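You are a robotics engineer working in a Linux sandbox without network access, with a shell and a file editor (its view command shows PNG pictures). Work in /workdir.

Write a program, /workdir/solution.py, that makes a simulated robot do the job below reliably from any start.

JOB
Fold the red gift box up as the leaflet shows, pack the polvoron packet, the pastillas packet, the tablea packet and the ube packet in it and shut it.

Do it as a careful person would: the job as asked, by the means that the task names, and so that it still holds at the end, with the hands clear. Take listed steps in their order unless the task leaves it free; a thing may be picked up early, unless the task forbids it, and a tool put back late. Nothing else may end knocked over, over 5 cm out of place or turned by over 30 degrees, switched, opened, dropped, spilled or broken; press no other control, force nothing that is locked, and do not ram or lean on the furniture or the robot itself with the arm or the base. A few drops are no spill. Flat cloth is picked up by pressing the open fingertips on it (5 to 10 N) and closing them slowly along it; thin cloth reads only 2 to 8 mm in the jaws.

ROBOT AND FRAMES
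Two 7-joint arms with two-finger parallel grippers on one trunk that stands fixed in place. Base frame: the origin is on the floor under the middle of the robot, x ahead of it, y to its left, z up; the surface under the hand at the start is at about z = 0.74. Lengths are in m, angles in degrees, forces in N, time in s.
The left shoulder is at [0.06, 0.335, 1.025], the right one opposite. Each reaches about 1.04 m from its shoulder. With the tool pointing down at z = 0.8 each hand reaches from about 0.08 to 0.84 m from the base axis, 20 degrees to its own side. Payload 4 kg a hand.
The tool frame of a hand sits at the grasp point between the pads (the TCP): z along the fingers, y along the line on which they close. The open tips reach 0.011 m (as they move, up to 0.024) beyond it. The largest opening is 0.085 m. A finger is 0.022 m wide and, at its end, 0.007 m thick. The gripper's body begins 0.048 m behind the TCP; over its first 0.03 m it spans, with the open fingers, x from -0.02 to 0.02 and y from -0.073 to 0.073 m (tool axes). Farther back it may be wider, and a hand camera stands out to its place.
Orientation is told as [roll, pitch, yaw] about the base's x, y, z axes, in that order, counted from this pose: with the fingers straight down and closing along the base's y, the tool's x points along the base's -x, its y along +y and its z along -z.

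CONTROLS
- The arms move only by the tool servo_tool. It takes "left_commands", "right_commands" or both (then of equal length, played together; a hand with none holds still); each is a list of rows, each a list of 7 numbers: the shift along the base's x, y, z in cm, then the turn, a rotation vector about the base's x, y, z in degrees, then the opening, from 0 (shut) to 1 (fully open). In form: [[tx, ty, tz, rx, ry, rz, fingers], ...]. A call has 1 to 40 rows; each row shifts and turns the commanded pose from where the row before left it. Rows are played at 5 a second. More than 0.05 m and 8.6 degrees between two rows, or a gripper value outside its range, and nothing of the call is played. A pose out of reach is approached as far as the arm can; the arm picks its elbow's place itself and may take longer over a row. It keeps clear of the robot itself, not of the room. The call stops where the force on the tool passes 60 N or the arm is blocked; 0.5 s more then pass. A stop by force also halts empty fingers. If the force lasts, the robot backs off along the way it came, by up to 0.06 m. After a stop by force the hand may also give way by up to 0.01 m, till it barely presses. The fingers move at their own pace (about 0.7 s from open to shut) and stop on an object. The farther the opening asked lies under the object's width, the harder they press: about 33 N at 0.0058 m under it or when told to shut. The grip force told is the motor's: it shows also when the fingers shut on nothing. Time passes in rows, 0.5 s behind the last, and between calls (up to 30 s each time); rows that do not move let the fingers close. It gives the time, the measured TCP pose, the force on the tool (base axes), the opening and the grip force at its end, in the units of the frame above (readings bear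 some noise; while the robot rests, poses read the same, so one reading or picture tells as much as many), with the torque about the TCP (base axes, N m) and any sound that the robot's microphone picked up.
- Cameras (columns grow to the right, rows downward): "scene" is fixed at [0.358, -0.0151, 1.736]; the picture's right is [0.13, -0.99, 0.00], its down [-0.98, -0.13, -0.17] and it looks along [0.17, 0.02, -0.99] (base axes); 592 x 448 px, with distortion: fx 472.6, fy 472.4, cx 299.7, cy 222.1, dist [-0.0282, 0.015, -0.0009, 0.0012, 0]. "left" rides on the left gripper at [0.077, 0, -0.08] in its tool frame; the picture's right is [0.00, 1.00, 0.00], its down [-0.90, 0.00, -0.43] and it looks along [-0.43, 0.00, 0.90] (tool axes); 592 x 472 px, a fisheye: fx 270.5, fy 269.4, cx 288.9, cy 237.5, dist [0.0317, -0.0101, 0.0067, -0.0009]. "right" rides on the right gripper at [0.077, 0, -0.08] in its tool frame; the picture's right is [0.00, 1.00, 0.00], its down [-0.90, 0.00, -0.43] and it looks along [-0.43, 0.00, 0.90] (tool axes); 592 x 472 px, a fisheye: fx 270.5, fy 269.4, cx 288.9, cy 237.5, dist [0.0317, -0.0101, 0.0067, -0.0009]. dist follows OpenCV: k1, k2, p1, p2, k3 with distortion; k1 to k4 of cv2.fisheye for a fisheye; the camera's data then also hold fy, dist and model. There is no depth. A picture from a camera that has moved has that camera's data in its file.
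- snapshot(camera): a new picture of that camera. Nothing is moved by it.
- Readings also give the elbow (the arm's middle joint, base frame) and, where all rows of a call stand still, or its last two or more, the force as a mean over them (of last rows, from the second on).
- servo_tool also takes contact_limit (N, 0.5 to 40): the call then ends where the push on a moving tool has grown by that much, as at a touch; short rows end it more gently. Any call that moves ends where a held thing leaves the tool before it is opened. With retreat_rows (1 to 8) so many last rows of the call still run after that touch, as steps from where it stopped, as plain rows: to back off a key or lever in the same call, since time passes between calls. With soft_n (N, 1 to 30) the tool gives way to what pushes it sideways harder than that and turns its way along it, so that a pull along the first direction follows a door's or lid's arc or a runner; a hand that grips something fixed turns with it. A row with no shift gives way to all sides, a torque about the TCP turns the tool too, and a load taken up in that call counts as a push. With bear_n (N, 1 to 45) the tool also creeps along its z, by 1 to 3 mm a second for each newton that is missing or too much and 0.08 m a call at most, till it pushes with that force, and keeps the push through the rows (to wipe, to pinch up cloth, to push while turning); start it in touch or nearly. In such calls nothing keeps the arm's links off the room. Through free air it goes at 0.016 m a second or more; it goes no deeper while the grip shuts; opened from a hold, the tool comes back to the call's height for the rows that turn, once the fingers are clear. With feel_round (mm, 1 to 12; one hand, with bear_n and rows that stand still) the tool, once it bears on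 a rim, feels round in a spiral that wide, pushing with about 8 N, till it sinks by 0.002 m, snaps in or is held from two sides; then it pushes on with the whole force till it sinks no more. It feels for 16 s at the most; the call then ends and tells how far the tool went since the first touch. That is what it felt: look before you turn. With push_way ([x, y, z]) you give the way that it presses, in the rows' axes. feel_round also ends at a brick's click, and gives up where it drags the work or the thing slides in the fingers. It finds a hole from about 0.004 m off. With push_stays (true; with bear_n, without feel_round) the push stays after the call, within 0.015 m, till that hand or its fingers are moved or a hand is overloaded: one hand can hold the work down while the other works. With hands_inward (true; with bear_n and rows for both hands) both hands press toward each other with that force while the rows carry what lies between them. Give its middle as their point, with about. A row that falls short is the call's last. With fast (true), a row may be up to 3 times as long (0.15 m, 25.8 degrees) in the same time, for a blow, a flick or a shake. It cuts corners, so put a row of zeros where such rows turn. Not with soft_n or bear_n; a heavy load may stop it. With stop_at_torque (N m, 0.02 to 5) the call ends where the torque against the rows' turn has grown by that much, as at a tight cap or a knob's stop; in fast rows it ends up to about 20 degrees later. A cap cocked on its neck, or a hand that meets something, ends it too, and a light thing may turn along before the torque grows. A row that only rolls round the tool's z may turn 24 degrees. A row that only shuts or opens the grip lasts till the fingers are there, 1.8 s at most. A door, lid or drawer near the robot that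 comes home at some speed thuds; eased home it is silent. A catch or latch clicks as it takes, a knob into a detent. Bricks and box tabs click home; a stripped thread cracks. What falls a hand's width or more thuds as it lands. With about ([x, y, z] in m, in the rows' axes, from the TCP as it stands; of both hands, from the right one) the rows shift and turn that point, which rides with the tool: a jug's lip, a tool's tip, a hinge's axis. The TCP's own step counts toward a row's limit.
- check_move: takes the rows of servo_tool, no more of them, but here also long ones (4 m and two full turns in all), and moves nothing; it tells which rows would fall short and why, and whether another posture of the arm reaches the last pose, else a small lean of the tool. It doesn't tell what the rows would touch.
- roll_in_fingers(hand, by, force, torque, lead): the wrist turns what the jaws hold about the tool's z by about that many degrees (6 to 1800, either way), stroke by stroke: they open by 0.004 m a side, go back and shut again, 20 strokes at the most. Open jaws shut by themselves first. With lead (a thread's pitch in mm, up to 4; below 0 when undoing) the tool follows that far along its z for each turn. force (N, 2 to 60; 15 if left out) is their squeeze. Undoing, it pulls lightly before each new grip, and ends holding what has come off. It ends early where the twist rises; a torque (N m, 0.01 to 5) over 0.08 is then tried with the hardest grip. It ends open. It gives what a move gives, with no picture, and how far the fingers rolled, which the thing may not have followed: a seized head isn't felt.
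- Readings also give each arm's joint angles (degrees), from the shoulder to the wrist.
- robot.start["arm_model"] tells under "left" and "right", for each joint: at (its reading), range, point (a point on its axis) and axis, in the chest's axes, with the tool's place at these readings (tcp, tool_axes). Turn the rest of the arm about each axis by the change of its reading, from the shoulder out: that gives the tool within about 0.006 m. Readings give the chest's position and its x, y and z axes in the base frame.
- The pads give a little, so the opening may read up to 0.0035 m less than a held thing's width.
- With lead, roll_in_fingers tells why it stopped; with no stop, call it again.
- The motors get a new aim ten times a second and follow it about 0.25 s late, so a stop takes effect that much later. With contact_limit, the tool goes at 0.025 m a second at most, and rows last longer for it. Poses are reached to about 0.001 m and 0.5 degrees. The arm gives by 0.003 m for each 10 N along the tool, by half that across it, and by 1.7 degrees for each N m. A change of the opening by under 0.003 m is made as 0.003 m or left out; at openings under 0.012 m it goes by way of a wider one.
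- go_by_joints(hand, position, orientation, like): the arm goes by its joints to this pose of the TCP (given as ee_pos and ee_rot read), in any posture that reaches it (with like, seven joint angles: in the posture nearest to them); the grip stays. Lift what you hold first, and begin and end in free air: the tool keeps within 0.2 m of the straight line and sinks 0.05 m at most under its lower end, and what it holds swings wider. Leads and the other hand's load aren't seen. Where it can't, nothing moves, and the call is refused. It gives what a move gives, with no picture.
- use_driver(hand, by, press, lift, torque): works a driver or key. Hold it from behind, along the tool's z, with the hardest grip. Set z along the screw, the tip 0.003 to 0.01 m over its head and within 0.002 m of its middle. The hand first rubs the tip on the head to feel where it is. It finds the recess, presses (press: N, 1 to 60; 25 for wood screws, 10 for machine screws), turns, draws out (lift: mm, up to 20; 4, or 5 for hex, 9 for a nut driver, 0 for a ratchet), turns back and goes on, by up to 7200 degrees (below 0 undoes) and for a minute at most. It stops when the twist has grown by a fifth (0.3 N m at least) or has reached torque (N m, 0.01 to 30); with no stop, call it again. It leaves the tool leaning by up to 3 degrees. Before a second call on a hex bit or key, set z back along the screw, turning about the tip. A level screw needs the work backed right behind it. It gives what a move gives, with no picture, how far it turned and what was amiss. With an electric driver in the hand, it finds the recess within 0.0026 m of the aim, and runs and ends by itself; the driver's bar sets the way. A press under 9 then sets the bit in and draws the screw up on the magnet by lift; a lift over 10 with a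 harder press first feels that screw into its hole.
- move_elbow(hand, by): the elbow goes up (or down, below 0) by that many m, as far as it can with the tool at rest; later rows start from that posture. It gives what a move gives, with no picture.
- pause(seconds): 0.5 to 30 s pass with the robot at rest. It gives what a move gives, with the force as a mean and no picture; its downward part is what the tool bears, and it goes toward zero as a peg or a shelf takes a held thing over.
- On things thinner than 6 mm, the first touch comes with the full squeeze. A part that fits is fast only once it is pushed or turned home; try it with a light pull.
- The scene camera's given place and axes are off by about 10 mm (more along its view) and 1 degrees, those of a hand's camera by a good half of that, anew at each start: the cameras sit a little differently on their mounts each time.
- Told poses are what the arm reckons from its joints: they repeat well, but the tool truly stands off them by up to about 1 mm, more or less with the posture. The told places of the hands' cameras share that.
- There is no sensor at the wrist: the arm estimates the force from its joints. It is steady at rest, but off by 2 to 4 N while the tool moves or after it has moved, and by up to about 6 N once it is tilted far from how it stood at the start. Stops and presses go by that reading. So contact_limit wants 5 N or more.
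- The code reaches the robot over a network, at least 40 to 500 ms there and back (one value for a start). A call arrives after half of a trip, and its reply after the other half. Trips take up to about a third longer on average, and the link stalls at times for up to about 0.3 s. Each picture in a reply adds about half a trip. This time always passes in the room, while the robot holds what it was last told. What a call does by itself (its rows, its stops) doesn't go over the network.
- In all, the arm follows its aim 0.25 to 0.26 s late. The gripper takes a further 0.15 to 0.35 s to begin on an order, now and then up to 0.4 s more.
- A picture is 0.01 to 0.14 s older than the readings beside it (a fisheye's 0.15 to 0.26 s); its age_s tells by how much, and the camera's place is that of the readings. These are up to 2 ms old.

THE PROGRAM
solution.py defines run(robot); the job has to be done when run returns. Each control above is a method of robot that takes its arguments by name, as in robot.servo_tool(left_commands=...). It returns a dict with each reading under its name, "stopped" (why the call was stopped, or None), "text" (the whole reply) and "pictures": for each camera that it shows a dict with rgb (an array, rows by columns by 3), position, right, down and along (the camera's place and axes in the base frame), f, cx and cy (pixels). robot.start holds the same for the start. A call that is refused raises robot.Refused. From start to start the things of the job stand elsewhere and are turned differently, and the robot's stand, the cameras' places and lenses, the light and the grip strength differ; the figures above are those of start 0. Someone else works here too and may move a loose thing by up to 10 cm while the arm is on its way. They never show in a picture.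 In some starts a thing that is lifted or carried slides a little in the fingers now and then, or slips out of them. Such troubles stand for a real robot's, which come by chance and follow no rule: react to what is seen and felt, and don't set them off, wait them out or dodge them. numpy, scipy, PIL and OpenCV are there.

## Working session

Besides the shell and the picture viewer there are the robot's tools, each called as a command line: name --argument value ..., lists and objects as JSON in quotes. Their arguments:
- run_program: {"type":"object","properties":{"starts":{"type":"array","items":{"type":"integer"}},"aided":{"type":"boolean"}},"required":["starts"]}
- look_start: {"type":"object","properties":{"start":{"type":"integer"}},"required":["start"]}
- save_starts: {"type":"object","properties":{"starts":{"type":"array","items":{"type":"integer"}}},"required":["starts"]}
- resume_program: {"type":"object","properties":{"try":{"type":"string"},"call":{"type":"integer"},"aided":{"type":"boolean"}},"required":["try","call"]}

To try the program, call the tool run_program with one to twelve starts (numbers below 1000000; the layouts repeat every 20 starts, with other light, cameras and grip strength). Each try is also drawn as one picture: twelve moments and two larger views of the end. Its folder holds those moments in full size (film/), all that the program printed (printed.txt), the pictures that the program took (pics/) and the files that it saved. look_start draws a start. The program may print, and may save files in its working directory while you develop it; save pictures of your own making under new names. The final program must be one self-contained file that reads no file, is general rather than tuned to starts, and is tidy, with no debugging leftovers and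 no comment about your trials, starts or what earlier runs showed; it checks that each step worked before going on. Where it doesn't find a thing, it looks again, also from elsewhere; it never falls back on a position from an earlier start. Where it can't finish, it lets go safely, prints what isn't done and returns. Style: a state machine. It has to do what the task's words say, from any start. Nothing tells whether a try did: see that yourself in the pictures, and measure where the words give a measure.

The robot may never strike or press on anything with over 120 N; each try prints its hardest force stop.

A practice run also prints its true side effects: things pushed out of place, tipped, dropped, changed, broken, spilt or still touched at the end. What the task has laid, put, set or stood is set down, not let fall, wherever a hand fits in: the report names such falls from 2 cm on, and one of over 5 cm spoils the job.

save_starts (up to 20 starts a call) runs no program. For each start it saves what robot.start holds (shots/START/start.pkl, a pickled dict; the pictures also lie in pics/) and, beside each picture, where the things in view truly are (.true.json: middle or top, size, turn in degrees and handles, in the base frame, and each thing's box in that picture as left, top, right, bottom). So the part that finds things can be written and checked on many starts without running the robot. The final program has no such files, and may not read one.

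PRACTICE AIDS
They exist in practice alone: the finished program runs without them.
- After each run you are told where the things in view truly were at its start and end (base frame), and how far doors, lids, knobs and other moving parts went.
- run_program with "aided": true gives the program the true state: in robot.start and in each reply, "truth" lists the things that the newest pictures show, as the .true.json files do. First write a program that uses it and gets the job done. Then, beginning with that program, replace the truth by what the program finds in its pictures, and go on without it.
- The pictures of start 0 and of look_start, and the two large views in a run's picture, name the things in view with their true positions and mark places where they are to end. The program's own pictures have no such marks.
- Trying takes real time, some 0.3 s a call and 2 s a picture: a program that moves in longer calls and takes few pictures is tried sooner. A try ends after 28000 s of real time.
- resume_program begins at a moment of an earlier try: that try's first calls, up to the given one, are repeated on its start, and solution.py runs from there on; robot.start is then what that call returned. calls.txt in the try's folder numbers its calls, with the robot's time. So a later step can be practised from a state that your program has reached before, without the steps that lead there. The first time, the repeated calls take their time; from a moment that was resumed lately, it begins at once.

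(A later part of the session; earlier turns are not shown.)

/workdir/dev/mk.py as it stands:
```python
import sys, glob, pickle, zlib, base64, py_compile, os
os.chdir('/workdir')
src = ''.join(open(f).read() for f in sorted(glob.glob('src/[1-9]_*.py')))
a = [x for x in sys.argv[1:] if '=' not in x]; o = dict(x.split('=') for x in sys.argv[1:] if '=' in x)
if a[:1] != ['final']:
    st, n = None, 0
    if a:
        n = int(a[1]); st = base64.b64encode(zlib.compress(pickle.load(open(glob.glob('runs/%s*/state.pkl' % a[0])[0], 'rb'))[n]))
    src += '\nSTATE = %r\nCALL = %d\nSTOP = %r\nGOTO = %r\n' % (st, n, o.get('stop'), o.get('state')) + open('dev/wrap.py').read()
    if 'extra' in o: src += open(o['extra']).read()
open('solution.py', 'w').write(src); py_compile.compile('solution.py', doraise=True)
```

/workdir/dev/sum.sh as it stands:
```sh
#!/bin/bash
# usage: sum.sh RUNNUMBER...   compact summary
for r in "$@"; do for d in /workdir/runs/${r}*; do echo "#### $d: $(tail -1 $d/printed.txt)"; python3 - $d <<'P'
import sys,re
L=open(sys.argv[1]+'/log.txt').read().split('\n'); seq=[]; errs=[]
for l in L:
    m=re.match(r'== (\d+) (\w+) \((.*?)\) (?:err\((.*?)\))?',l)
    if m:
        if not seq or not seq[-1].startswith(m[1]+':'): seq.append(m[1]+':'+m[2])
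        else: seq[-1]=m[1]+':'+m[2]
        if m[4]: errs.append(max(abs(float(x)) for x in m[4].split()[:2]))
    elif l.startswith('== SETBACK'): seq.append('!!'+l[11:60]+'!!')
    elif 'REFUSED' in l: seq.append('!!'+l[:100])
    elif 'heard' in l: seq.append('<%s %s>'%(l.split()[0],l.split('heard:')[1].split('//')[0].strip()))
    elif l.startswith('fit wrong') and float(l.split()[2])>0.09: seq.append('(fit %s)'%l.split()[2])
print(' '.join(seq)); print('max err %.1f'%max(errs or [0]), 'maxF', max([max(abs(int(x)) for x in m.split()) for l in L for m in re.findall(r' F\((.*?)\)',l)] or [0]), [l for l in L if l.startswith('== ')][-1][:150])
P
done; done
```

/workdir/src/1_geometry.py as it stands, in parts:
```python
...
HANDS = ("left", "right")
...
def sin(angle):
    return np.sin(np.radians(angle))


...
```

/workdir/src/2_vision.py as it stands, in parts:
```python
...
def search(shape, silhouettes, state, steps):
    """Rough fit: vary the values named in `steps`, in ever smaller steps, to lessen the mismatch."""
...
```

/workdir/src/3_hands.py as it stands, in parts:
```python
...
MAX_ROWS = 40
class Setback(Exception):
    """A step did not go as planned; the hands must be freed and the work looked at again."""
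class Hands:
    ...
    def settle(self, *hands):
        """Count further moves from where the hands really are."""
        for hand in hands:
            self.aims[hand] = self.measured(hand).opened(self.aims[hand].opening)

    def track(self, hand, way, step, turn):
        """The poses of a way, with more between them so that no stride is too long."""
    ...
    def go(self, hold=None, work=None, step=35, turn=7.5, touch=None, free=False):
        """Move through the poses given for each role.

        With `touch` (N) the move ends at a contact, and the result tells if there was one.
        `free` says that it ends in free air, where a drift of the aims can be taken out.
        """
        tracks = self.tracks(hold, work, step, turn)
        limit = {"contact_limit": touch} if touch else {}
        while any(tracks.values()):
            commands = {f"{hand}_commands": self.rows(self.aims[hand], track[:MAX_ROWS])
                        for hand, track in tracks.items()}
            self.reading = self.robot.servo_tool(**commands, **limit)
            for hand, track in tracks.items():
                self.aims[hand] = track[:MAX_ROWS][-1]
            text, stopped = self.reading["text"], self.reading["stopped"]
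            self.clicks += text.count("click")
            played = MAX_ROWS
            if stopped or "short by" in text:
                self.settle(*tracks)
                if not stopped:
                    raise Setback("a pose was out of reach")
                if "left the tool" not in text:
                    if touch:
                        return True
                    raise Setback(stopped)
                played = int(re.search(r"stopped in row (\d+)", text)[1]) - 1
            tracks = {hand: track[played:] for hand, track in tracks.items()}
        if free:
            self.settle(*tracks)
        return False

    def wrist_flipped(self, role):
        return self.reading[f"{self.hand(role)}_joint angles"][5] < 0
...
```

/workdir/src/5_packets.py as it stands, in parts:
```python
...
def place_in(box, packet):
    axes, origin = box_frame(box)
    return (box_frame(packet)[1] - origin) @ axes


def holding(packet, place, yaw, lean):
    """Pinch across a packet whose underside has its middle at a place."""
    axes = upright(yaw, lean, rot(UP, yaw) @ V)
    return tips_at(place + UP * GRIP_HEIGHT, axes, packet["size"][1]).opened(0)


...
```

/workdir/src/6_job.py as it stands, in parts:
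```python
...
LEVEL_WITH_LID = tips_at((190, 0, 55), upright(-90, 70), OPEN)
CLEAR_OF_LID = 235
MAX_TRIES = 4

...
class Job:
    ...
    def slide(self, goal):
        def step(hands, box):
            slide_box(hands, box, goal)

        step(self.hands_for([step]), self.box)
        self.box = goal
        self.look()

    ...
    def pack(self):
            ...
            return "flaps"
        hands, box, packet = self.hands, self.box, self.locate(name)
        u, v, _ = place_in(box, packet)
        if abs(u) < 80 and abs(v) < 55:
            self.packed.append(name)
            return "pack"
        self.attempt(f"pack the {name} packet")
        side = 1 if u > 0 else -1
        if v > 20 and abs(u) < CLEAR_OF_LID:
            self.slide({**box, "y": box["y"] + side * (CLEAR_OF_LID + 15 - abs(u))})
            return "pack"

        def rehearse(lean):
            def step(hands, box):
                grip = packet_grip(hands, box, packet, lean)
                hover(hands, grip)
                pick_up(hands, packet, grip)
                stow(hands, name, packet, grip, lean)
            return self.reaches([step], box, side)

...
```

```bash
cd /workdir; grep -h -B4 -A12 "left the tool" runs/055_start1/log.txt runs/055_start7/log.txt | grep -E "stow|pick_up|SETBACK|find .* \(" | cut -c1-200; echo; sed -n '/== 304 shut/,$p' runs/055_start7/log.txt | cut -c1-170 | head -42
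```

```text
find polvoron (435 300 -10) uv(-298 -65) (62, 40, 22) err(1.5 0.3 -2)
find polvoron (434 300 -11) uv(-298 -66) (62, 40, 22) err(0.4 -0.1 -3)
200 pick_up:988  L(298 -66 66) F(0 0 -0) w64 j118,30,35,67 box(2 -1 0)  
201 pick_up:989  L(298 -67 31) F(-1 0 0) w64 j119,34,29,64 box(2 -1 0)  
202 pick_up:991  L(298 -67 31) F(-1 0 1) w40 j119,34,29,64 box(2 -1 0) pol(299 -67 12 y-101 t0) 
203 stow:1008  L(291 -10 63) F(0 -0 -0) w0 j107,29,41,69 box(2 -1 0) pol(300 -40 12 y-103 t0) stopped in row 6 (left hand): the held thing left the tool; the commanded pose is now the measured one
204 stow:1008  L(34 -0 107) F(0 1 0) w0 j86,23,56,40 box(2 -1 0)  
== SETBACK the packet is not in the fingers
find polvoron (462 302 -16) uv(-301 -39) (62, 40, 22) err(1.4 1.4 -3)
find polvoron (462 300 -11) uv(-298 -39) (62, 40, 22) err(1.1 -1.1 2)
find tablea (448 -298 3) uv(300 -32) (52, 36, 24) err(-0.9 -1.5 -1)
251 pick_up:988  R(300 -32 66) F(-0 -0 0) w60 j115,27,36,63 box(-2 -1 0)  
252 pick_up:989  R(300 -31 33) F(-2 -2 3) w60 j117,31,30,60 box(-2 -1 0)  
253 pick_up:991  R(300 -31 33) F(-1 -2 2) w36 j117,31,30,60 box(-2 -1 0)  
254 stow:1008  R(262 -10 65) F(-0 0 2) w0 j110,33,40,78 box(-2 -1 0) tab(294 -9 13 y-82 t0) stopped in row 7 (right hand): the held thing left the tool; the commanded pose is now the measured one
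255 stow:1008  R(-27 -20 107) F(-1 -1 1) w0 j80,40,65,108 box(-2 -1 0)  
== SETBACK the packet is not in the fingers
find tablea (470 -295 8) uv(296 -10) (52, 36, 24) err(-1.2 -2.0 0)
find tablea (472 -295 9) uv(296 -9) (52, 36, 24) err(0.5 -2.4 1)
find pastillas (646 299 2) uv(-306 154) (60, 36, 20) err(-0.2 0.2 -0)
218 pick_up:988  L(305 154 67) F(1 -1 2) w60 j72,25,59,68 box(0 0 0)  
219 pick_up:989  L(306 154 32) F(1 1 2) w60 j74,26,55,68 box(0 0 0)  
220 pick_up:991  L(306 154 32) F(2 1 2) w36 j74,26,55,68 box(0 0 0)  
221 stow:1008  L(306 7 64) F(2 -1 -0) w0 j106,26,40,61 box(0 0 0) pas(305 58 10 y-88 t0) stopped in row 9 (left hand): the held thing left the tool; the commanded pose is now the measured one
222 stow:1008  L(-35 0 106) F(3 -1 -0) w0 j75,22,61,34 box(0 0 0)  
== SETBACK the packet is not in the fingers
find pastillas (549 299 2) uv(-305 57) (60, 36, 20) err(0.4 -0.1 -0)
find pastillas (550 300 4) uv(-306 58) (60, 36, 20) err(1.2 0.7 2)

== 304 shut (491 -6 0.8) err(0.4 -0.2 0.8) Lid -17/-16 T 56/60 LWg 104/91 RWg 91/91
305 check every row is in reach
306 check every row is in reach
307 check every row is in reach
308 shut_lid:938  L(-167 -0 135) F(-1 2 0) w60 j101,-10,46,119 box(-0 -0 -1) Lid -19 
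309 press:578  L(-107 -0 119) F(-3 0 -1) w60 j102,-10,37,120 box(-0 -0 -1)  
310 press:579  L(-107 1 83) F(-2 1 -1) w60 j100,-9,38,124 box(-0 -0 -1)  
311 press:581  L(-107 0 77) F(-3 2 14) w60 j99,-9,38,124 box(-0 -0 -1)  
312 press:584  L(-107 0 77) F(-2 2 18) w60 j99,-9,39,124 box(-0 -0 -1)  
313 press:584  L(-106 0 77) F(-3 0 18) w60 j99,-9,39,124 box(-0 -0 -1)  
314 shut_lid:944  [l F(-2 1 19)] R(-20 61 257) F(1 0 -1) w85 j32,25,105,46 box(-0 -0 -1) T 56 
315 shut_lid:945  [l F(-2 0 18)] R(-20 62 179) F(0 1 0) w85 j45,27,92,44 box(-0 -0 -1)  
316 shut_lid:946  [l F(-2 1 18)] R(-20 -41 161) F(2 1 2) w85 j58,19,92,38 box(-0 -0 -1) Lid 42 
317 shut_lid:947  [l F(-2 0 19)] R(-19 -41 161) F(1 2 -0) w59 j58,19,92,38 box(-0 -0 -1) Lid 49 
318 shut_lid:949  [l F(-2 1 18)] R(-20 -33 154) F(-1 -1 3) w55 j78,28,69,30 box(-0 -0 -1) Lid 42 T 63 
319 shut_lid:949  [l F(-2 1 18)] R(-20 -34 147) F(-0 2 3) w55 j84,32,63,25 box(-0 -0 -1) T 73 
320 shut_lid:949  [l F(-2 0 19)] R(-20 -36 138) F(-0 1 2) w55 j93,38,54,17 box(-0 -0 -1) Lid 46 T 84 
321 shut_lid:949  R(-20 -35 130) F(-0 0 2) w51 j98,44,48,9 box(-0 -0 -1) Lid 50 T 96 stopped in row 3 (right hand): the held thing left the tool; the commanded pose is no
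322 shut_lid:949  R(-20 -35 128) F(1 -1 3) w51 j98,44,48,9 box(-0 -0 -1)  
323 shut_lid:949  R(-21 -34 122) F(1 -1 4) w49 j100,48,45,4 box(-0 2 0) Lid 54 T 101 pas(34 38 13 y-89 t0) pol(-37 35 14 y-89 t0) tab(-27 -13 15 y1 t0) ube(26 -14 12 y1 t
324 shut_lid:949  R(-21 -31 118) F(1 -1 4) w47 j101,49,44,3 box(-1 6 0) Lid 57 T 103 pas(33 41 13 y-89 t0) pol(-38 38 14 y-88 t0) tab(-27 -10 15 y1 t0) ube(26 -11 12 y1 t
325 shut_lid:949  R(-21 -32 113) F(1 -2 6) w47 j102,51,43,1 box(-1 7 0) Lid 61 T 102 
326 shut_lid:949  R(-21 -32 113) F(2 -2 13) w47 j101,50,43,2 box(-1 7 0)  
327 shut_lid:949  R(-21 -34 102) F(-1 -1 4) w50 j100,48,44,5 box(-1 9 0) F 91 Lid 71 T 89 pas(33 45 13 y-88 t0) pol(-39 41 14 y-88 t0) tab(-27 -7 15 y2 t0) ube(27 -7 12 y
328 shut_lid:949  R(-20 -33 97) F(-0 -0 3) w53 j98,46,45,8 box(-1 11 0) Lid 75 T 78 
329 shut_lid:949  R(-20 -34 94) F(-0 0 2) w53 j97,44,46,10 box(-1 11 0) Lid 77 T 71 pas(34 47 13 y-88 t0) pol(-39 43 14 y-88 t0) tab(-27 -5 15 y2 t0) 
330 shut_lid:950  R(-20 -42 78) F(2 4 10) w82 j89,36,54,21 box(-0 11 0) Lid 86 T 45 
331 shut_lid:951  R(-20 -45 153) F(1 0 -1) w80 j84,30,64,26 box(-0 11 0) Lid 49 
332 shut_lid:952  L(-156 0 140) F(-2 1 0) w60 j102,-10,44,119 box(-0 11 0)  
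333 go_to:1097  L(-207 -0 188) F(-1 1 -0) w85 j103,-5,47,91 R(207 1 178) F(2 0 -1) w84 j103,16,48,74 box(-0 11 1)  
334 go_to:1097  L(-200 -0 59) F(-1 1 -1) w85 j100,-4,42,115 R(200 -1 59) F(0 -1 -3) w84 j99,18,46,97 box(-0 11 1)  
337 go_to:1097  L(-207 0 179) F(-1 0 -0) w85 j104,-5,45,91 R(207 0 179) F(1 0 -2) w84 j103,15,48,74 box(-0 11 1)  
fit wrong 0.035
== 339 shut (501 -6 1.2) err(-1.4 0.4 0.2) Lid 50/49 T 47/46 LWg 91/91 RWg 91/91
340 check every row is in reach
341 shut_lid:938  L(-167 0 135) F(-1 -1 0) w60 j99,-10,46,118 box(0 1 -0)  
342 press:578  L(-106 0 117) F(-2 1 -0) w60 j101,-11,38,121 box(0 1 -0)  
343 press:579  L(-107 -1 83) F(-2 1 -0) w60 j99,-10,38,123 box(0 1 -0)  
344 press:581  L(-107 -1 77) F(-3 3 11) w60 j98,-9,39,124 box(0 1 -0)  
345 press:584  L(-107 -1 77) F(-4 2 19) w60 j98,-9,39,124 box(0 1 -0)  
346 press:584  L(-107 -1 76) F(-3 2 21) w60 j98,-9,39,124 box(0 1 -0)  
347 shut_lid:944  [l F(-4 2 21)] R(-19 -30 239) F(1 0 1) w84 j42,22,108,38 box(0 1 -0)  
```

```bash
cd /workdir; python3 - <<'E'
p='src/3_hands.py'; s=open(p).read()
old=s[s.index("            text, stopped = self.reading"):s.index("        if free:\n            self.settle(*tracks)")]
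new='''            text, stopped = self.reading["text"], self.reading["stopped"]
            self.clicks += text.count("click")
            played = MAX_ROWS
            if stopped and "left the tool" in text:
                # Card that slides over a finger is taken for a loss too, and both hands go slack.
                played = int(re.search(r"stopped in row (\\d+)", text)[1]) - 1
                length = max(map(len, tracks.values()))
                tracks = {hand: tracks.get(hand, [self.aims[hand]] * length) for hand in HANDS}
                self.settle(*HANDS)
            elif stopped or "short by" in text:
                self.settle(*tracks)
                if stopped and touch:
                    return True
                raise Setback(stopped or "a pose was out of reach")
            tracks = {hand: track[played:] for hand, track in tracks.items()}
'''
s=s.replace(old,new)
s=s.replace("""        if free:
            self.settle(*tracks)
        return False

    def wrist""","""        if free:
            self.settle(*moving)
        return False

    def wrist""")
s=s.replace("""        limit = {"contact_limit": touch} if touch else {}
""","""        moving = list(tracks)
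        limit = {"contact_limit": touch} if touch else {}
""")
open(p,'w').write(s)
p='src/6_job.py'; s=open(p).read()
s=s.replace("""        if v > 20 and abs(u) < CLEAR_OF_LID:
            self.slide({**box, "y": box["y"] + side * (CLEAR_OF_LID + 15 - abs(u))})
            return "pack"
""","""        lacking = room_for_hand(box, packet) - abs(u)
        if lacking > 0:
            self.slide({**box, "y": box["y"] + side * (lacking + 15)})
            return "pack"
""").replace("CLEAR_OF_LID = 235\n","")
open(p,'w').write(s)
p='src/5_packets.py'; s=open(p).read()
s=s.replace('''def holding(packet''','''def room_for_hand(box, packet):
    """How far to the side of the box's middle a packet must lie for a hand to clear wall and lid."""
    if place_in(box, packet)[1] > 20:
        return 235
    return 135 + 50 * abs(sin(packet["yaw"] - box["yaw"]))


def holding(packet''')
open(p,'w').write(s)
E
grep -n "left the tool" runs/055_start*/log.txt | cut -c1-150; python3 dev/mk.py
```

```text
runs/055_start1/log.txt:141:149 fold_side:862  L(82 -0 32) F(0 -1 0) w24 j94,48,52,113 box(-0 -2 -0) LI 82 LR 84 stopped in row 3 (left hand): the hel
runs/055_start1/log.txt:143:151 fold_side:862  L(84 0 34) F(1 -1 -0) w20 j94,48,52,114 box(-0 -2 -0) LI 105 LR 70 stopped in row 3 (left hand): the he
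runs/055_start1/log.txt:171:179 fold_side:862  R(83 -0 31) F(-1 -0 -1) w25 j95,47,51,110 box(-0 -1 -0) RI 79 RR 86 stopped in row 3 (right hand): the 
runs/055_start1/log.txt:173:181 fold_side:862  R(85 -0 34) F(1 1 1) w20 j95,47,51,110 box(-0 -1 -0) RI 104 RR 71 stopped in row 3 (right hand): the he
runs/055_start1/log.txt:177:185 fold_side:862  R(91 -0 32) F(-2 2 1) w9 j96,47,50,110 box(-0 -1 -0) RI 102 RR 78 stopped in row 2 (right hand): the he
runs/055_start1/log.txt:197:203 stow:1008  L(291 -10 63) F(0 -0 -0) w0 j107,29,41,69 box(2 -1 0) pol(300 -40 12 y-103 t0) stopped in row 6 (left hand)
runs/055_start1/log.txt:255:254 stow:1008  R(262 -10 65) F(-0 0 2) w0 j110,33,40,78 box(-2 -1 0) tab(294 -9 13 y-82 t0) stopped in row 7 (right hand):
runs/055_start1/log.txt:347:337 shut_lid:949  R(-22 -30 114) F(1 -1 2) w46 j100,48,43,-0 box(-1 -1 1) T 119 stopped in row 3 (right hand): the held th
runs/055_start4/log.txt:28:37 fold_front:690  L(-5 15 81) F(1 -1 2) w85 j29,31,103,130 box(-0 3 1)  stopped in row 3 (left hand): the held thing left 
runs/055_start4/log.txt:154:163 fold_side:862  R(86 -0 33) F(-2 1 -0) w20 j99,54,54,112 box(0 0 0) RI 93 RR 77 stopped in row 3 (right hand): the held
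runs/055_start4/log.txt:247:249 stow:1008  R(106 -11 107) F(-1 0 1) w0 j99,46,60,118 box(-0 0 -0) tab(150 -10 13 y0 t0) stopped in row 25 (right hand)
runs/055_start6/log.txt:33:42 fold_front:690  L(-6 15 81) F(3 -1 0) w85 j29,24,98,120 box(1 5 1)  stopped in row 3 (left hand): the held thing left th
runs/055_start6/log.txt:334:334 shut_lid:949  R(-20 -31 113) F(-0 1 1) w47 j103,50,41,-0 box(-0 -3 0) Lid 57 T 118 stopped in row 3 (right hand): the 
runs/055_start7/log.txt:143:151 fold_side:862  R(88 0 34) F(0 -1 -0) w16 j95,49,53,112 box(1 -2 -0) RI 101 stopped in row 3 (right hand): the held thi
runs/055_start7/log.txt:170:178 fold_side:862  L(83 -1 32) F(1 -0 2) w25 j94,48,52,112 box(-0 1 0) LI 85 LR 81 stopped in row 3 (left hand): the held 
runs/055_start7/log.txt:173:181 fold_side:862  L(86 -0 34) F(3 1 -0) w17 j95,48,52,112 box(1 1 0) LI 100 stopped in row 3 (left hand): the held thing 
runs/055_start7/log.txt:217:221 stow:1008  L(306 7 64) F(2 -1 -0) w0 j106,26,40,61 box(0 0 0) pas(305 58 10 y-88 t0) stopped in row 9 (left hand): the
runs/055_start7/log.txt:328:321 shut_lid:949  R(-20 -35 130) F(-0 0 2) w51 j98,44,48,9 box(-0 -0 -1) Lid 50 T 96 stopped in row 3 (right hand): the he
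runs/055_start8/log.txt:145:153 fold_side:862  R(87 -2 34) F(-1 -1 0) w23 j102,50,49,110 box(0 0 0) RI 100 RR 73 stopped in row 3 (right hand): the he
runs/055_start8/log.txt:319:314 shut_lid:949  R(-20 -32 120) F(-3 -3 0) w48 j102,49,44,1 box(-1 -1 -0) Lid 54 T 110 stopped in row 2 (right hand): the
```

run_program --starts '[10,11,12,13,14]' --aided true

```text
start 10: the program ran to its end; ended at 726 s after 372 calls; force stops 0; side effects: none; picture: runs/056_start10/film.png
truly, at the start (base frame, m): red gift box middle [0.417, -0.008, 0.741], turned -120.0 degrees; polvoron packet middle [0.422, 0.264, 0.751], turned -91.0 degrees; red gift box inside top [0.421, -0.01, 0.743], turned -120.0 degrees; pastillas packet middle [0.534, 0.246, 0.75], turned -105.0 degrees; tablea packet middle [0.388, -0.314, 0.752], turned -80.0 degrees; ube packet middle [0.511, -0.325, 0.749], turned -77.0 degrees; red gift box left inner wall middle [0.515, 0.16, 0.741], turned to 0.0 degrees (shut 90.0, open 0.0); red gift box left wall top middle [0.498, 0.13, 0.741], turned to 0.0 degrees (shut 90.0, open 0.0); red gift box left outer wall middle [0.48, 0.1, 0.741], turned to -0.0 degrees (shut 90.0, open 0.0); red gift box left back ear middle [0.553, 0.048, 0.741], turned to 0.0 degrees (shut 90.0, open 0.0); red gift box left front ear middle [0.399, 0.138, 0.741], turned to -0.0 degrees (shut 90.0, open 0.0); red gift box left lid wing middle [0.626, -0.008, 0.741], turned to 0.0 degrees (shut 90.0, open 0.0); red gift box back wall middle [0.495, -0.053, 0.741], turned to -0.0 degrees (shut 90.0, open 0.0); red gift box front wall middle [0.339, 0.038, 0.741], turned to 0.0 degrees (shut 90.0, open 0.0); red gift box right lid wing middle [0.52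, -0.19, 0.741], turned to 0.0 degrees (shut 90.0, open 0.0); red gift box lid middle [0.572, -0.098, 0.741], turned to -0.0 degrees (shut 90.0, open 0.0)
truly, at the end (base frame, m): red gift box left wall top middle [0.47, 0.091, 0.805], turned to 80.0 degrees (shut 90.0, open 0.0); red gift box right wall top middle [0.469, -0.091, 0.805], turned to 87.3 degrees (shut 90.0, open 0.0); red gift box left outer wall middle [0.47, 0.094, 0.773], turned to 88.4 degrees (shut 90.0, open 0.0); red gift box right lid wing middle [0.467, -0.082, 0.784], turned to 91.0 degrees (shut 90.0, open 0.0); red gift box right outer wall middle [0.469, -0.094, 0.773], turned to 89.6 degrees (shut 90.0, open 0.0); red gift box left lid wing middle [0.469, 0.073, 0.786], turned to 111.2 degrees (shut 90.0, open 0.0); red gift box right inner wall middle [0.469, -0.087, 0.774], turned to 92.1 degrees (shut 90.0, open 0.0); red gift box left inner wall middle [0.47, 0.075, 0.778], turned to 76.9 degrees (shut 90.0, open 0.0); red gift box lid middle [0.47, -0.001, 0.807], turned to 85.9 degrees (shut 90.0, open 0.0); red gift box tuck flap middle [0.413, 0.0, 0.782], turned to 93.5 degrees (shut 90.0, open 0.0); red gift box front wall middle [0.41, 0.0, 0.773], turned to 89.3 degrees (shut 90.0, open 0.0); red gift box back wall middle [0.528, -0.001, 0.773], turned to 91.2 degrees (shut 90.0, open 0.0); box leaflet middle [0.849, 0.009, 0.873], turned -88.0 degrees
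truly, parts that move: red gift box left inner wall turns from 90 (shut) to 0 (open) degrees: 0 at the start, 0 to 111.2 on the way, 76.9 at the end; red gift box left wall top turns from 90 (shut) to 0 (open) degrees: 0 at the start, -0.1 to 97.5 on the way, 80 at the end; red gift box left outer wall turns from 90 (shut) to 0 (open) degrees: -0 at the start, -0 to 90.3 on the way, 88.4 at the end; red gift box left back ear turns from 90 (shut) to 0 (open) degrees: 0 at the start, -13.4 to 159.6 on the way, 89.5 at the end; red gift box left front ear turns from 90 (shut) to 0 (open) degrees: -0 at the start, -0 to 165.9 on the way, 89.4 at the end; red gift box left lid wing turns from 90 (shut) to 0 (open) degrees: 0 at the start, -0.6 to 171.5 on the way, 111.2 at the end; red gift box back wall turns from 90 (shut) to 0 (open) degrees: -0 at the start, -0.5 to 148.7 on the way, 91.2 at the end; red gift box front wall turns from 90 (shut) to 0 (open) degrees: 0 at the start, 0 to 130.4 on the way, 89.3 at the end
pack: the packet is not in the fingers
The box is folded, packed and shut.

start 11: the program ran to its end; ended at 806 s after 325 calls; force stops 0; side effects: none; picture: runs/056_start11/film.png
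truly, at the start (base frame, m): red gift box middle [0.429, -0.093, 0.741], turned -86.0 degrees; polvoron packet middle [0.377, 0.235, 0.751], turned -96.0 degrees; red gift box inside top [0.433, -0.093, 0.743], turned -86.0 degrees; pastillas packet middle [0.52, 0.2, 0.75], turned -90.0 degrees; tablea packet middle [0.404, -0.392, 0.752], turned -71.0 degrees; ube packet middle [0.533, -0.369, 0.749], turned -78.0 degrees; red gift box left back ear middle [0.51, 0.029, 0.741], turned to 0.0 degrees (shut 90.0, open 0.0); red gift box left inner wall middle [0.416, 0.101, 0.741], turned to 0.0 degrees (shut 90.0, open 0.0); red gift box right inner wall middle [0.442, -0.287, 0.741], turned to 0.0 degrees (shut 90.0, open 0.0); red gift box left wall top middle [0.418, 0.066, 0.741], turned to 0.0 degrees (shut 90.0, open 0.0); red gift box left lid wing middle [0.601, 0.024, 0.741], turned to 0.0 degrees (shut 90.0, open 0.0); red gift box right wall top middle [0.44, -0.253, 0.741], turned to 0.0 degrees (shut 90.0, open 0.0); red gift box left outer wall middle [0.42, 0.032, 0.741], turned to -0.0 degrees (shut 90.0, open 0.0); red gift box right outer wall middle [0.437, -0.218, 0.741], turned to -0.0 degrees (shut 90.0, open 0.0); red gift box right back ear middle [0.526, -0.203, 0.741], turned to 0.0 degrees (shut 90.0, open 0.0); red gift box right lid wing middle [0.616, -0.186, 0.741], turned to 0.0 degrees (shut 90.0, open 0.0)
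truly, at the end (base frame, m): red gift box left wall top middle [0.47, 0.089, 0.805], turned to 86.1 degrees (shut 90.0, open 0.0); red gift box right wall top middle [0.471, -0.092, 0.805], turned to 85.6 degrees (shut 90.0, open 0.0); red gift box left outer wall middle [0.47, 0.092, 0.773], turned to 89.6 degrees (shut 90.0, open 0.0); red gift box right outer wall middle [0.471, -0.095, 0.773], turned to 89.6 degrees (shut 90.0, open 0.0); red gift box left lid wing middle [0.471, 0.079, 0.779], turned to 92.6 degrees (shut 90.0, open 0.0); red gift box left inner wall middle [0.47, 0.085, 0.774], turned to 93.3 degrees (shut 90.0, open 0.0); red gift box right inner wall middle [0.471, -0.088, 0.774], turned to 93.8 degrees (shut 90.0, open 0.0); red gift box right lid wing middle [0.472, -0.083, 0.779], turned to 92.7 degrees (shut 90.0, open 0.0); red gift box lid middle [0.471, -0.002, 0.802], turned to 91.5 degrees (shut 90.0, open 0.0); red gift box back wall middle [0.529, -0.001, 0.773], turned to 90.8 degrees (shut 90.0, open 0.0); red gift box front wall middle [0.411, -0.002, 0.773], turned to 89.6 degrees (shut 90.0, open 0.0); box leaflet middle [0.824, -0.041, 0.873], turned -81.0 degrees
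truly, parts that move: red gift box left back ear turns from 90 (shut) to 0 (open) degrees: 0 at the start, -10.7 to 162.2 on the way, 89.5 at the end; red gift box left inner wall turns from 90 (shut) to 0 (open) degrees: 0 at the start, -0.1 to 109.7 on the way, 93.3 at the end; red gift box right inner wall turns from 90 (shut) to 0 (open) degrees: 0 at the start, 0 to 109.7 on the way, 93.8 at the end; red gift box left wall top turns from 90 (shut) to 0 (open) degrees: 0 at the start, -0.1 to 98.9 on the way, 86.1 at the end; red gift box left lid wing turns from 90 (shut) to 0 (open) degrees: 0 at the start, -1.6 to 171.9 on the way, 92.6 at the end; red gift box right wall top turns from 90 (shut) to 0 (open) degrees: 0 at the start, 0 to 99.1 on the way, 85.6 at the end; red gift box left outer wall turns from 90 (shut) to 0 (open) degrees: -0 at the start, -0 to 90.4 on the way, 89.6 at the end; red gift box right outer wall turns from 90 (shut) to 0 (open) degrees: -0 at the start, -0 to 90.4 on the way, 89.6 at the end
The box is folded, packed and shut.

start 12: the program ran to its end; ended at 694 s after 327 calls; force stops 0; side effects: none; picture: runs/056_start12/film.png
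truly, at the start (base frame, m): red gift box middle [0.429, 0.022, 0.741], turned -61.0 degrees; polvoron packet middle [0.405, 0.324, 0.751], turned -89.0 degrees; red gift box inside top [0.433, 0.023, 0.743], turned -61.0 degrees; pastillas packet middle [0.547, 0.298, 0.75], turned -68.0 degrees; tablea packet middle [0.416, -0.26, 0.752], turned -84.0 degrees; ube packet middle [0.52, -0.262, 0.749], turned -93.0 degrees; red gift box left lid wing middle [0.536, 0.201, 0.741], turned to 0.0 degrees (shut 90.0, open 0.0); red gift box left back ear middle [0.452, 0.166, 0.741], turned to 0.0 degrees (shut 90.0, open 0.0); red gift box lid middle [0.587, 0.108, 0.741], turned to -0.0 degrees (shut 90.0, open 0.0); red gift box left wall top middle [0.352, 0.162, 0.741], turned to 0.0 degrees (shut 90.0, open 0.0); red gift box left outer wall middle [0.369, 0.131, 0.741], turned to -0.0 degrees (shut 90.0, open 0.0); red gift box back wall middle [0.509, 0.065, 0.741], turned to -0.0 degrees (shut 90.0, open 0.0); red gift box left inner wall middle [0.336, 0.192, 0.741], turned to 0.0 degrees (shut 90.0, open 0.0); red gift box tuck flap middle [0.661, 0.149, 0.741], turned to -0.0 degrees (shut 90.0, open 0.0); red gift box right front ear middle [0.407, -0.123, 0.741], turned to -0.0 degrees (shut 90.0, open 0.0); red gift box left front ear middle [0.295, 0.08, 0.741], turned to -0.0 degrees (shut 90.0, open 0.0)
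truly, at the end (base frame, m): red gift box left wall top middle [0.495, 0.101, 0.805], turned to 84.4 degrees (shut 90.0, open 0.0); red gift box right wall top middle [0.493, -0.079, 0.805], turned to 86.1 degrees (shut 90.0, open 0.0); red gift box left outer wall middle [0.495, 0.104, 0.773], turned to 89.6 degrees (shut 90.0, open 0.0); red gift box right outer wall middle [0.493, -0.083, 0.773], turned to 89.6 degrees (shut 90.0, open 0.0); red gift box left lid wing middle [0.495, 0.092, 0.779], turned to 91.7 degrees (shut 90.0, open 0.0); red gift box left inner wall middle [0.495, 0.097, 0.774], turned to 94.9 degrees (shut 90.0, open 0.0); red gift box right lid wing middle [0.494, -0.071, 0.779], turned to 91.3 degrees (shut 90.0, open 0.0); red gift box right inner wall middle [0.493, -0.075, 0.774], turned to 93.3 degrees (shut 90.0, open 0.0); red gift box lid middle [0.494, 0.011, 0.802], turned to 91.2 degrees (shut 90.0, open 0.0); red gift box back wall middle [0.552, 0.01, 0.773], turned to 91.1 degrees (shut 90.0, open 0.0); red gift box tuck flap middle [0.438, 0.011, 0.772], turned to 88.4 degrees (shut 90.0, open 0.0); red gift box front wall middle [0.435, 0.011, 0.773], turned to 89.3 degrees (shut 90.0, open 0.0); box leaflet middle [0.863, 0.0, 0.873], turned -94.0 degrees
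truly, parts that move: red gift box left lid wing turns from 90 (shut) to 0 (open) degrees: 0 at the start, -1.6 to 172 on the way, 91.7 at the end; red gift box left back ear turns from 90 (shut) to 0 (open) degrees: 0 at the start, -30.7 to 154.5 on the way, 89.5 at the end; red gift box lid turns from 90 (shut) to 0 (open) degrees: -0 at the start, -38.4 to 91.2 on the way, 91.2 at the end; red gift box left wall top turns from 90 (shut) to 0 (open) degrees: 0 at the start, 0 to 98.8 on the way, 84.4 at the end; red gift box left outer wall turns from 90 (shut) to 0 (open) degrees: -0 at the start, -0 to 90.4 on the way, 89.6 at the end; red gift box back wall turns from 90 (shut) to 0 (open) degrees: -0 at the start, -0.4 to 145.4 on the way, 91.1 at the end; red gift box left inner wall turns from 90 (shut) to 0 (open) degrees: 0 at the start, 0 to 109.6 on the way, 94.9 at the end; red gift box tuck flap turns from 90 (shut) to 0 (open) degrees: -0 at the start, -0.5 to 112.9 on the way, 88.4 at the end
pack: the packet is not in the fingers
The box is folded, packed and shut.

start 13: the program ran to its end; ended at 664 s after 318 calls; force stops 0; side effects: none; picture: runs/056_start13/film.png
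truly, at the start (base frame, m): red gift box middle [0.485, 0.007, 0.741], turned -73.0 degrees; polvoron packet middle [0.427, 0.298, 0.751], turned -102.0 degrees; red gift box inside top [0.489, 0.008, 0.743], turned -73.0 degrees; pastillas packet middle [0.563, 0.249, 0.75], turned -120.0 degrees; tablea packet middle [0.451, -0.318, 0.752], turned -115.0 degrees; ube packet middle [0.607, -0.338, 0.749], turned -78.0 degrees; red gift box right inner wall middle [0.54, -0.18, 0.741], turned to 0.0 degrees (shut 90.0, open 0.0); red gift box right wall top middle [0.531, -0.147, 0.741], turned to 0.0 degrees (shut 90.0, open 0.0); red gift box right front ear middle [0.433, -0.13, 0.741], turned to -0.0 degrees (shut 90.0, open 0.0); red gift box right outer wall middle [0.521, -0.113, 0.741], turned to -0.0 degrees (shut 90.0, open 0.0); red gift box left inner wall middle [0.43, 0.193, 0.741], turned to 0.0 degrees (shut 90.0, open 0.0); red gift box left wall top middle [0.44, 0.16, 0.741], turned to 0.0 degrees (shut 90.0, open 0.0); red gift box left back ear middle [0.538, 0.143, 0.741], turned to 0.0 degrees (shut 90.0, open 0.0); red gift box left outer wall middle [0.45, 0.126, 0.741], turned to -0.0 degrees (shut 90.0, open 0.0); red gift box left lid wing middle [0.628, 0.159, 0.741], turned to 0.0 degrees (shut 90.0, open 0.0); red gift box right back ear middle [0.604, -0.079, 0.741], turned to 0.0 degrees (shut 90.0, open 0.0)
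truly, at the end (base frame, m): red gift box left wall top middle [0.48, 0.083, 0.805], turned to 89.5 degrees (shut 90.0, open 0.0); red gift box right wall top middle [0.483, -0.098, 0.805], turned to 87.9 degrees (shut 90.0, open 0.0); red gift box left outer wall middle [0.48, 0.086, 0.773], turned to 89.6 degrees (shut 90.0, open 0.0); red gift box right outer wall middle [0.483, -0.101, 0.773], turned to 89.6 degrees (shut 90.0, open 0.0); red gift box left lid wing middle [0.481, 0.074, 0.779], turned to 90.9 degrees (shut 90.0, open 0.0); red gift box left inner wall middle [0.48, 0.079, 0.774], turned to 89.8 degrees (shut 90.0, open 0.0); red gift box right lid wing middle [0.484, -0.089, 0.779], turned to 91.3 degrees (shut 90.0, open 0.0); red gift box right inner wall middle [0.483, -0.094, 0.774], turned to 91.4 degrees (shut 90.0, open 0.0); red gift box lid middle [0.482, -0.007, 0.802], turned to 91.5 degrees (shut 90.0, open 0.0); red gift box back wall middle [0.54, -0.006, 0.773], turned to 90.8 degrees (shut 90.0, open 0.0); red gift box tuck flap middle [0.425, -0.008, 0.772], turned to 88.1 degrees (shut 90.0, open 0.0); red gift box front wall middle [0.422, -0.008, 0.773], turned to 89.4 degrees (shut 90.0, open 0.0)
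truly, parts that move: red gift box right inner wall turns from 90 (shut) to 0 (open) degrees: 0 at the start, 0 to 102.1 on the way, 91.4 at the end; red gift box right wall top turns from 90 (shut) to 0 (open) degrees: 0 at the start, 0 to 99.1 on the way, 87.9 at the end; red gift box right front ear turns from 90 (shut) to 0 (open) degrees: -0 at the start, -0.1 to 164.7 on the way, 89.5 at the end; red gift box right outer wall turns from 90 (shut) to 0 (open) degrees: -0 at the start, -0 to 90.4 on the way, 89.6 at the end; red gift box left inner wall turns from 90 (shut) to 0 (open) degrees: 0 at the start, 0 to 109.3 on the way, 89.8 at the end; red gift box left wall top turns from 90 (shut) to 0 (open) degrees: 0 at the start, 0 to 99.2 on the way, 89.5 at the end; red gift box left back ear turns from 90 (shut) to 0 (open) degrees: 0 at the start, -29.9 to 157.6 on the way, 89.5 at the end; red gift box left outer wall turns from 90 (shut) to 0 (open) degrees: -0 at the start, -0 to 90.4 on the way, 89.6 at the end
The box is folded, packed and shut.

start 14: the program ran to its end; ended at 653 s after 338 calls; force stops 0; side effects: none; picture: runs/056_start14/film.png
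truly, at the start (base frame, m): red gift box middle [0.506, 0.009, 0.741], turned -81.0 degrees; polvoron packet middle [0.523, 0.308, 0.751], turned -90.0 degrees; red gift box inside top [0.51, 0.009, 0.743], turned -81.0 degrees; pastillas packet middle [0.651, 0.298, 0.75], turned -63.0 degrees; tablea packet middle [0.496, -0.282, 0.752], turned -84.0 degrees; ube packet middle [0.629, -0.246, 0.749], turned -93.0 degrees; red gift box right inner wall middle [0.538, -0.183, 0.741], turned to 0.0 degrees (shut 90.0, open 0.0); red gift box right wall top middle [0.532, -0.149, 0.741], turned to 0.0 degrees (shut 90.0, open 0.0); red gift box right outer wall middle [0.527, -0.114, 0.741], turned to -0.0 degrees (shut 90.0, open 0.0); red gift box right front ear middle [0.437, -0.12, 0.741], turned to -0.0 degrees (shut 90.0, open 0.0); red gift box right back ear middle [0.613, -0.091, 0.741], turned to 0.0 degrees (shut 90.0, open 0.0); red gift box front wall middle [0.417, -0.006, 0.741], turned to 0.0 degrees (shut 90.0, open 0.0); red gift box right lid wing middle [0.701, -0.066, 0.741], turned to 0.0 degrees (shut 90.0, open 0.0); red gift box back wall middle [0.596, 0.024, 0.741], turned to -0.0 degrees (shut 90.0, open 0.0); red gift box left wall top middle [0.481, 0.167, 0.741], turned to 0.0 degrees (shut 90.0, open 0.0); red gift box left inner wall middle [0.475, 0.2, 0.741], turned to 0.0 degrees (shut 90.0, open 0.0)
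truly, at the end (base frame, m): red gift box right wall top middle [0.489, -0.09, 0.805], turned to 86.6 degrees (shut 90.0, open 0.0); red gift box left wall top middle [0.484, 0.091, 0.805], turned to 84.4 degrees (shut 90.0, open 0.0); red gift box right outer wall middle [0.489, -0.093, 0.773], turned to 89.6 degrees (shut 90.0, open 0.0); red gift box left outer wall middle [0.484, 0.094, 0.773], turned to 89.6 degrees (shut 90.0, open 0.0); red gift box right lid wing middle [0.49, -0.081, 0.779], turned to 91.4 degrees (shut 90.0, open 0.0); red gift box right inner wall middle [0.489, -0.086, 0.774], turned to 92.7 degrees (shut 90.0, open 0.0); red gift box left lid wing middle [0.485, 0.082, 0.779], turned to 92.1 degrees (shut 90.0, open 0.0); red gift box left inner wall middle [0.484, 0.087, 0.774], turned to 95.0 degrees (shut 90.0, open 0.0); red gift box lid middle [0.487, 0.001, 0.802], turned to 91.1 degrees (shut 90.0, open 0.0); red gift box back wall middle [0.545, 0.002, 0.773], turned to 91.2 degrees (shut 90.0, open 0.0); red gift box tuck flap middle [0.43, -0.001, 0.772], turned to 88.5 degrees (shut 90.0, open 0.0); red gift box front wall middle [0.427, -0.001, 0.773], turned to 89.2 degrees (shut 90.0, open 0.0)
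truly, parts that move: red gift box right inner wall turns from 90 (shut) to 0 (open) degrees: 0 at the start, 0 to 109.8 on the way, 92.7 at the end; red gift box right wall top turns from 90 (shut) to 0 (open) degrees: 0 at the start, -0.1 to 99.3 on the way, 86.6 at the end; red gift box right outer wall turns from 90 (shut) to 0 (open) degrees: -0 at the start, -0 to 90.4 on the way, 89.6 at the end; red gift box right front ear turns from 90 (shut) to 0 (open) degrees: -0 at the start, -0 to 165.1 on the way, 89.5 at the end; red gift box right back ear turns from 90 (shut) to 0 (open) degrees: 0 at the start, -12.6 to 156 on the way, 89.5 at the end; red gift box front wall turns from 90 (shut) to 0 (open) degrees: 0 at the start, 0 to 127.8 on the way, 89.2 at the end; red gift box right lid wing turns from 90 (shut) to 0 (open) degrees: 0 at the start, -1 to 172 on the way, 91.4 at the end; red gift box back wall turns from 90 (shut) to 0 (open) degrees: -0 at the start, -0.6 to 148.4 on the way, 91.2 at the end
pack: the packet is not in the fingers
The box is folded, packed and shut.
```

```bash
cd /workdir; dev/sum.sh 056; grep -h "left the tool" runs/056_start*/log.txt | grep stow | cut -c1-140; grep -n -E "take_ears|force_down|fold_side|== .* sides|let_go" runs/056_start10/log.txt | cut -c1-190 | head -60
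```

```text
#### /workdir/runs/056_start10: The box is folded, packed and shut.
0:survey 19:front 40:back 75:ears 104:ears 125:sides <155 click, click> 166:sides 192:pack 209:pack 226:pack 240:pack !!the packet is not in the fingers!! 254:pack 268:flaps 293:flaps 305:shut 340:shut 372:end
max err 1.7 maxF 47 == 372 end (470 -0 -0.4) err(0.5 0.8 0.6) Lid 85/86 T 89/94 LR 90/80 LI 90/77 LWg 101/111 RWg 63/91
#### /workdir/runs/056_start11: The box is folded, packed and shut.
0:survey 19:front 40:back 76:ears 105:ears 126:sides <159 click, click> 166:sides <187 click, click> 192:pack 209:pack 226:pack 240:pack 254:flaps 279:flaps 291:shut 325:end
max err 1.8 maxF 33 == 325 end (471 -2 0.6) err(0.8 -0.3 0.6) Lid 91/92 T 89/88 LWg 88/93 RWg 98/93
#### /workdir/runs/056_start12: The box is folded, packed and shut.
0:survey 19:front 40:back 75:ears 104:ears 125:sides <155 click, click> 162:sides <183 click, click> 188:pack 205:pack !!the packet is not in the fingers!! 219:pack 236:pack 250:pack 264:flaps 281:flaps 293:shut 327:end
max err 1.9 maxF 28 == 327 end (494 11 -0.5) err(0.2 0.4 0.5) Lid 92/91 T 89/88 LWg 92/92 RWg 91/91
#### /workdir/runs/056_start13: The box is folded, packed and shut.
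0:survey 19:front 40:back 75:ears 104:ears 125:sides <156 click, click> 163:sides <184 click, click> 189:pack 206:pack 223:pack 237:pack 254:flaps 271:flaps 283:shut 318:end
max err 2.9 maxF 31 == 318 end (483 -9 0.9) err(1.5 -2.0 -0.1) Lid 88/92 T 89/88 LWg 101/91 RWg 60/91
#### /workdir/runs/056_start14: The box is folded, packed and shut.
0:survey 19:front 41:back 76:ears 105:ears 126:sides <159 click, click> 166:sides <188 click, click> 193:pack 210:pack !!the packet is not in the fingers!! 227:pack 244:pack 258:pack 275:flaps 292:flaps 304:shut 338:end
max err 1.7 maxF 46 == 338 end (487 0 2.0) err(-0.2 -0.7 -0.0) Lid 103/91 T 89/88 LWg 91/92 RWg 57/91
248 stow:1018  R(205 -9 64) F(1 -2 0) w0 j106,45,48,106 box(0 -1 -0) ube(229 -10 9 y-34 t0) stopped in row 13 (right hand): the held thing l
213 stow:1018  L(274 -10 63) F(1 1 -2) w0 j108,24,39,44 box(-1 -1 0) pas(286 12 10 y-66 t0) stopped in row 6 (left hand): the held thing lef
221 stow:1018  L(147 -10 103) F(0 0 -1) w0 j101,24,48,44 box(-0 -1 -0) pas(174 -10 10 y-87 t0) stopped in row 17 (left hand): the held thing
117:== 125 sides (488 -25 -0.2) err(0.2 1.0 -0.2) F 64/63 B 64/64 Lid -19/-18 T 6/-0 LFE 85/84 LBE 84/82 RFE 84/82 RBE 84/80
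124:132 take_ears:813  L(94 1 111) F(-2 1 3) w40 j124,-78,-51,42 g0 box(0 1 0) B 66 
125:133 take_ears:814  L(94 2 52) F(-6 0 1) w40 j125,-67,-56,32 g0 box(0 1 0)  
126:134 take_ears:815  L(91 2 52) F(-5 1 0) w3 j124,-68,-56,32 g34 box(0 1 0) LBE 88 LFE 88 
127:135 take_ears:817  L(89 2 48) F(-2 1 20) w3 j107,-110,-43,83 g35 box(-1 1 0) B 78 LBE 91 LFE 91 
128:136 force_down:595  L(89 1 46) F(-2 -1 24) w3 j107,-109,-43,83 g35 box(-1 1 0) B 80 
129:137 force_down:595  L(87 0 42) F(1 -6 37) w3 j108,-109,-42,82 g36 box(-1 -0 0) B 85 F 92 LBE 92 LFE 92 
130:138 force_down:595  L(87 -0 38) F(2 -6 41) w3 j108,-108,-42,82 g35 box(-1 -0 -1) B 88 
131:139 force_down:595  L(87 -1 35) F(2 -7 39) w3 j108,-108,-42,82 g35 box(-1 -0 -1) B 92 
132:140 force_down:595  L(87 -1 34) F(2 -9 47) w3 j108,-108,-42,81 g35 box(-1 -1 -1)  
133:141 take_ears:820  L(90 -1 37) F(-4 1 -0) w3 j108,-109,-42,83 g35 box(-0 -0 0) tilt1 LBE 90 LFE 90 
135:143 fold_side:858  L(-98 -2 40) F(2 2 1) w3 j114,-103,-28,79 box(-3 -0 0) tilt11 LI 2 LW 6 
136:144 fold_side:859  R(262 1 126) F(-1 -2 -1) w0 j102,18,50,173 box(-3 -0 0) tilt10  
137:145 fold_side:860  R(223 -0 42) F(0 -1 -0) w0 j106,40,42,158 box(-3 -0 0) tilt10  
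138:146 fold_side:861  L(-91 -1 37) F(3 -2 2) w3 j108,-110,-42,84 box(0 -0 0) tilt1 LW 1 RI 11 RR 12 RW 8 
139:147 fold_side:863  R(136 0 102) F(1 -1 -1) w76 j106,39,43,133 box(-1 -0 0) RBE 89 RFE 89 RI 5 RW 86 
140:148 fold_side:863  R(83 -0 74) F(1 -1 3) w56 j100,44,48,119 box(-1 -1 0) RI 9 RR 93 RW 90 
141:149 fold_side:863  R(80 -1 31) F(-1 -1 2) w31 j97,48,50,112 box(0 -1 0) F 89 RI 62 RR 98 
142:150 fold_side:865  R(84 -1 33) F(0 -2 1) w18 j98,48,50,113 box(-2 -0 0) RI 97 RR 74 
143:151 fold_side:865  R(86 -0 33) F(0 -2 -1) w20 j98,48,50,113 box(-1 -0 0) B 89 
144:152 fold_side:865  R(87 -1 33) F(-0 -2 -1) w17 j98,48,50,113 box(0 -0 0) RI 101 RR 78 stopped in row 3 (right hand): the held thing left the tool; the commanded pose is now the measured 
145:153 fold_side:865  L(-90 -2 37) F(0 1 1) w3 j107,-110,-43,84 R(87 -1 33) F(-0 -2 -1) w17 j98,48,50,113 box(0 -1 0)  
146:154 fold_side:865  R(89 -0 32) F(0 -2 1) w12 j98,49,50,113 box(0 -1 0)  
147:155 fold_side:865  R(91 -0 31) F(-1 -3 1) w9 j99,49,50,113 box(1 -1 0) RR 80 heard: click, click
148:156 fold_side:867  R(90 -0 31) F(-0 -2 0) w9 j98,49,50,113 box(0 -1 0)  
149:157 fold_side:869  R(89 -0 114) F(-1 -1 -1) w0 j94,41,60,119 box(0 -1 0) RI 99 
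150:158 fold_side:871  R(89 0 96) F(1 -0 1) w0 j96,43,57,117 box(0 -1 0)  
151:159 fold_side:872  R(88 0 90) F(1 -5 19) w0 j96,43,56,116 box(0 -1 0) RI 91 RR 88 
152:160 fold_side:873  R(99 -10 151) F(0 -1 -2) w0 j95,38,62,120 box(1 -1 0)  
153:161 let_go:840  L(-110 -17 127) F(4 0 -2) w40 j108,-122,-49,95 box(0 -1 0) LBE 82 LFE 85 
158:== 166 sides (487 -25 0.2) err(0.5 0.2 0.2) Lid -16/-18 LFE 85/85 LBE 85/82
164:172 fold_side:858  R(-102 -15 68) F(1 -2 -1) w10 j114,54,31,108 box(-2 1 -0) tilt11  
165:173 fold_side:859  L(264 1 125) F(-3 1 0) w0 j105,29,48,160 box(-2 1 -0) tilt10  
166:174 fold_side:860  L(221 -0 43) F(-2 2 0) w0 j108,40,36,153 box(-2 1 -0) tilt10  
167:175 fold_side:861  R(-90 -15 64) F(-0 -2 1) w10 j108,54,42,103 box(1 1 -0) tilt1 LI 8 LR 8 LW 15 
168:176 fold_side:863  L(135 -1 103) F(-1 0 -1) w75 j105,38,40,129 box(1 1 -0) LFE 90 LI 6 LR 7 LW 89 
169:177 fold_side:863  L(82 -1 74) F(-3 3 0) w55 j96,42,49,116 box(1 1 -0) LBE 90 LI 8 LR 92 
170:178 fold_side:863  L(80 -1 32) F(-1 1 3) w30 j92,45,52,111 box(-0 1 -0) LI 62 LR 98 
171:179 fold_side:865  L(83 -1 33) F(-2 2 1) w24 j93,46,52,111 box(-0 -0 -0) LI 80 LR 86 
172:180 fold_side:865  L(86 -0 35) F(1 0 2) w14 j92,45,53,111 box(-2 1 -0) LI 107 LR 69 
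173:181 fold_side:865  L(87 -1 34) F(0 0 -2) w16 j93,45,52,112 box(-0 -0 -0)  
174:182 fold_side:865  L(88 -1 34) F(-0 0 0) w13 j93,46,52,112 box(-0 1 -0)  
175:183 fold_side:865  L(90 -0 34) F(-1 -1 2) w9 j93,46,52,112 box(-0 1 -0) LI 110 
176:184 fold_side:867  L(90 -0 34) F(-0 -1 2) w9 j93,46,52,112 box(-0 1 -0)  
177:185 fold_side:869  L(88 -1 115) F(-1 0 -1) w0 j89,39,62,116 box(1 1 -0)  
178:186 fold_side:871  L(89 -1 96) F(-1 -1 1) w0 j91,41,59,115 box(1 1 -0)  
179:187 fold_side:872  L(88 -0 91) F(1 -2 20) w0 j91,41,58,115 box(1 1 -0)  
180:188 fold_side:873  L(99 -11 150) F(-2 2 -3) w0 j90,36,64,118 box(1 1 -0)  
181:189 let_go:840  R(-110 -30 154) F(1 -3 -0) w40 j107,42,52,114 box(1 1 -0)  
184:== 192 sides (489 -24 0.3) err(0.8 -0.4 0.3) Lid -17/-18 LR 90/70 LI 90/109
254:250 let_go:1152  R(27 -20 227) F(0 -1 -1) w25 j81,35,77,118 box(0 -1 -0)  
255:251 let_go:1152  L(-253 0 282) F(4 1 1) w85 j94,-6,62,87 box(0 -1 -0)  
297:290 let_go:840  L(-111 -31 156) F(2 -1 -0) w40 j107,42,53,110 box(-1 -1 0) LI 80 LR 66 LW 87 pas(40 36 13 y-90 t0) pol(-21 31 14 y-90 t0) 
309:302 let_go:840  R(-110 -31 155) F(-0 -1 -1) w40 j107,49,57,104 box(-0 -3 -0) LI 77 
```

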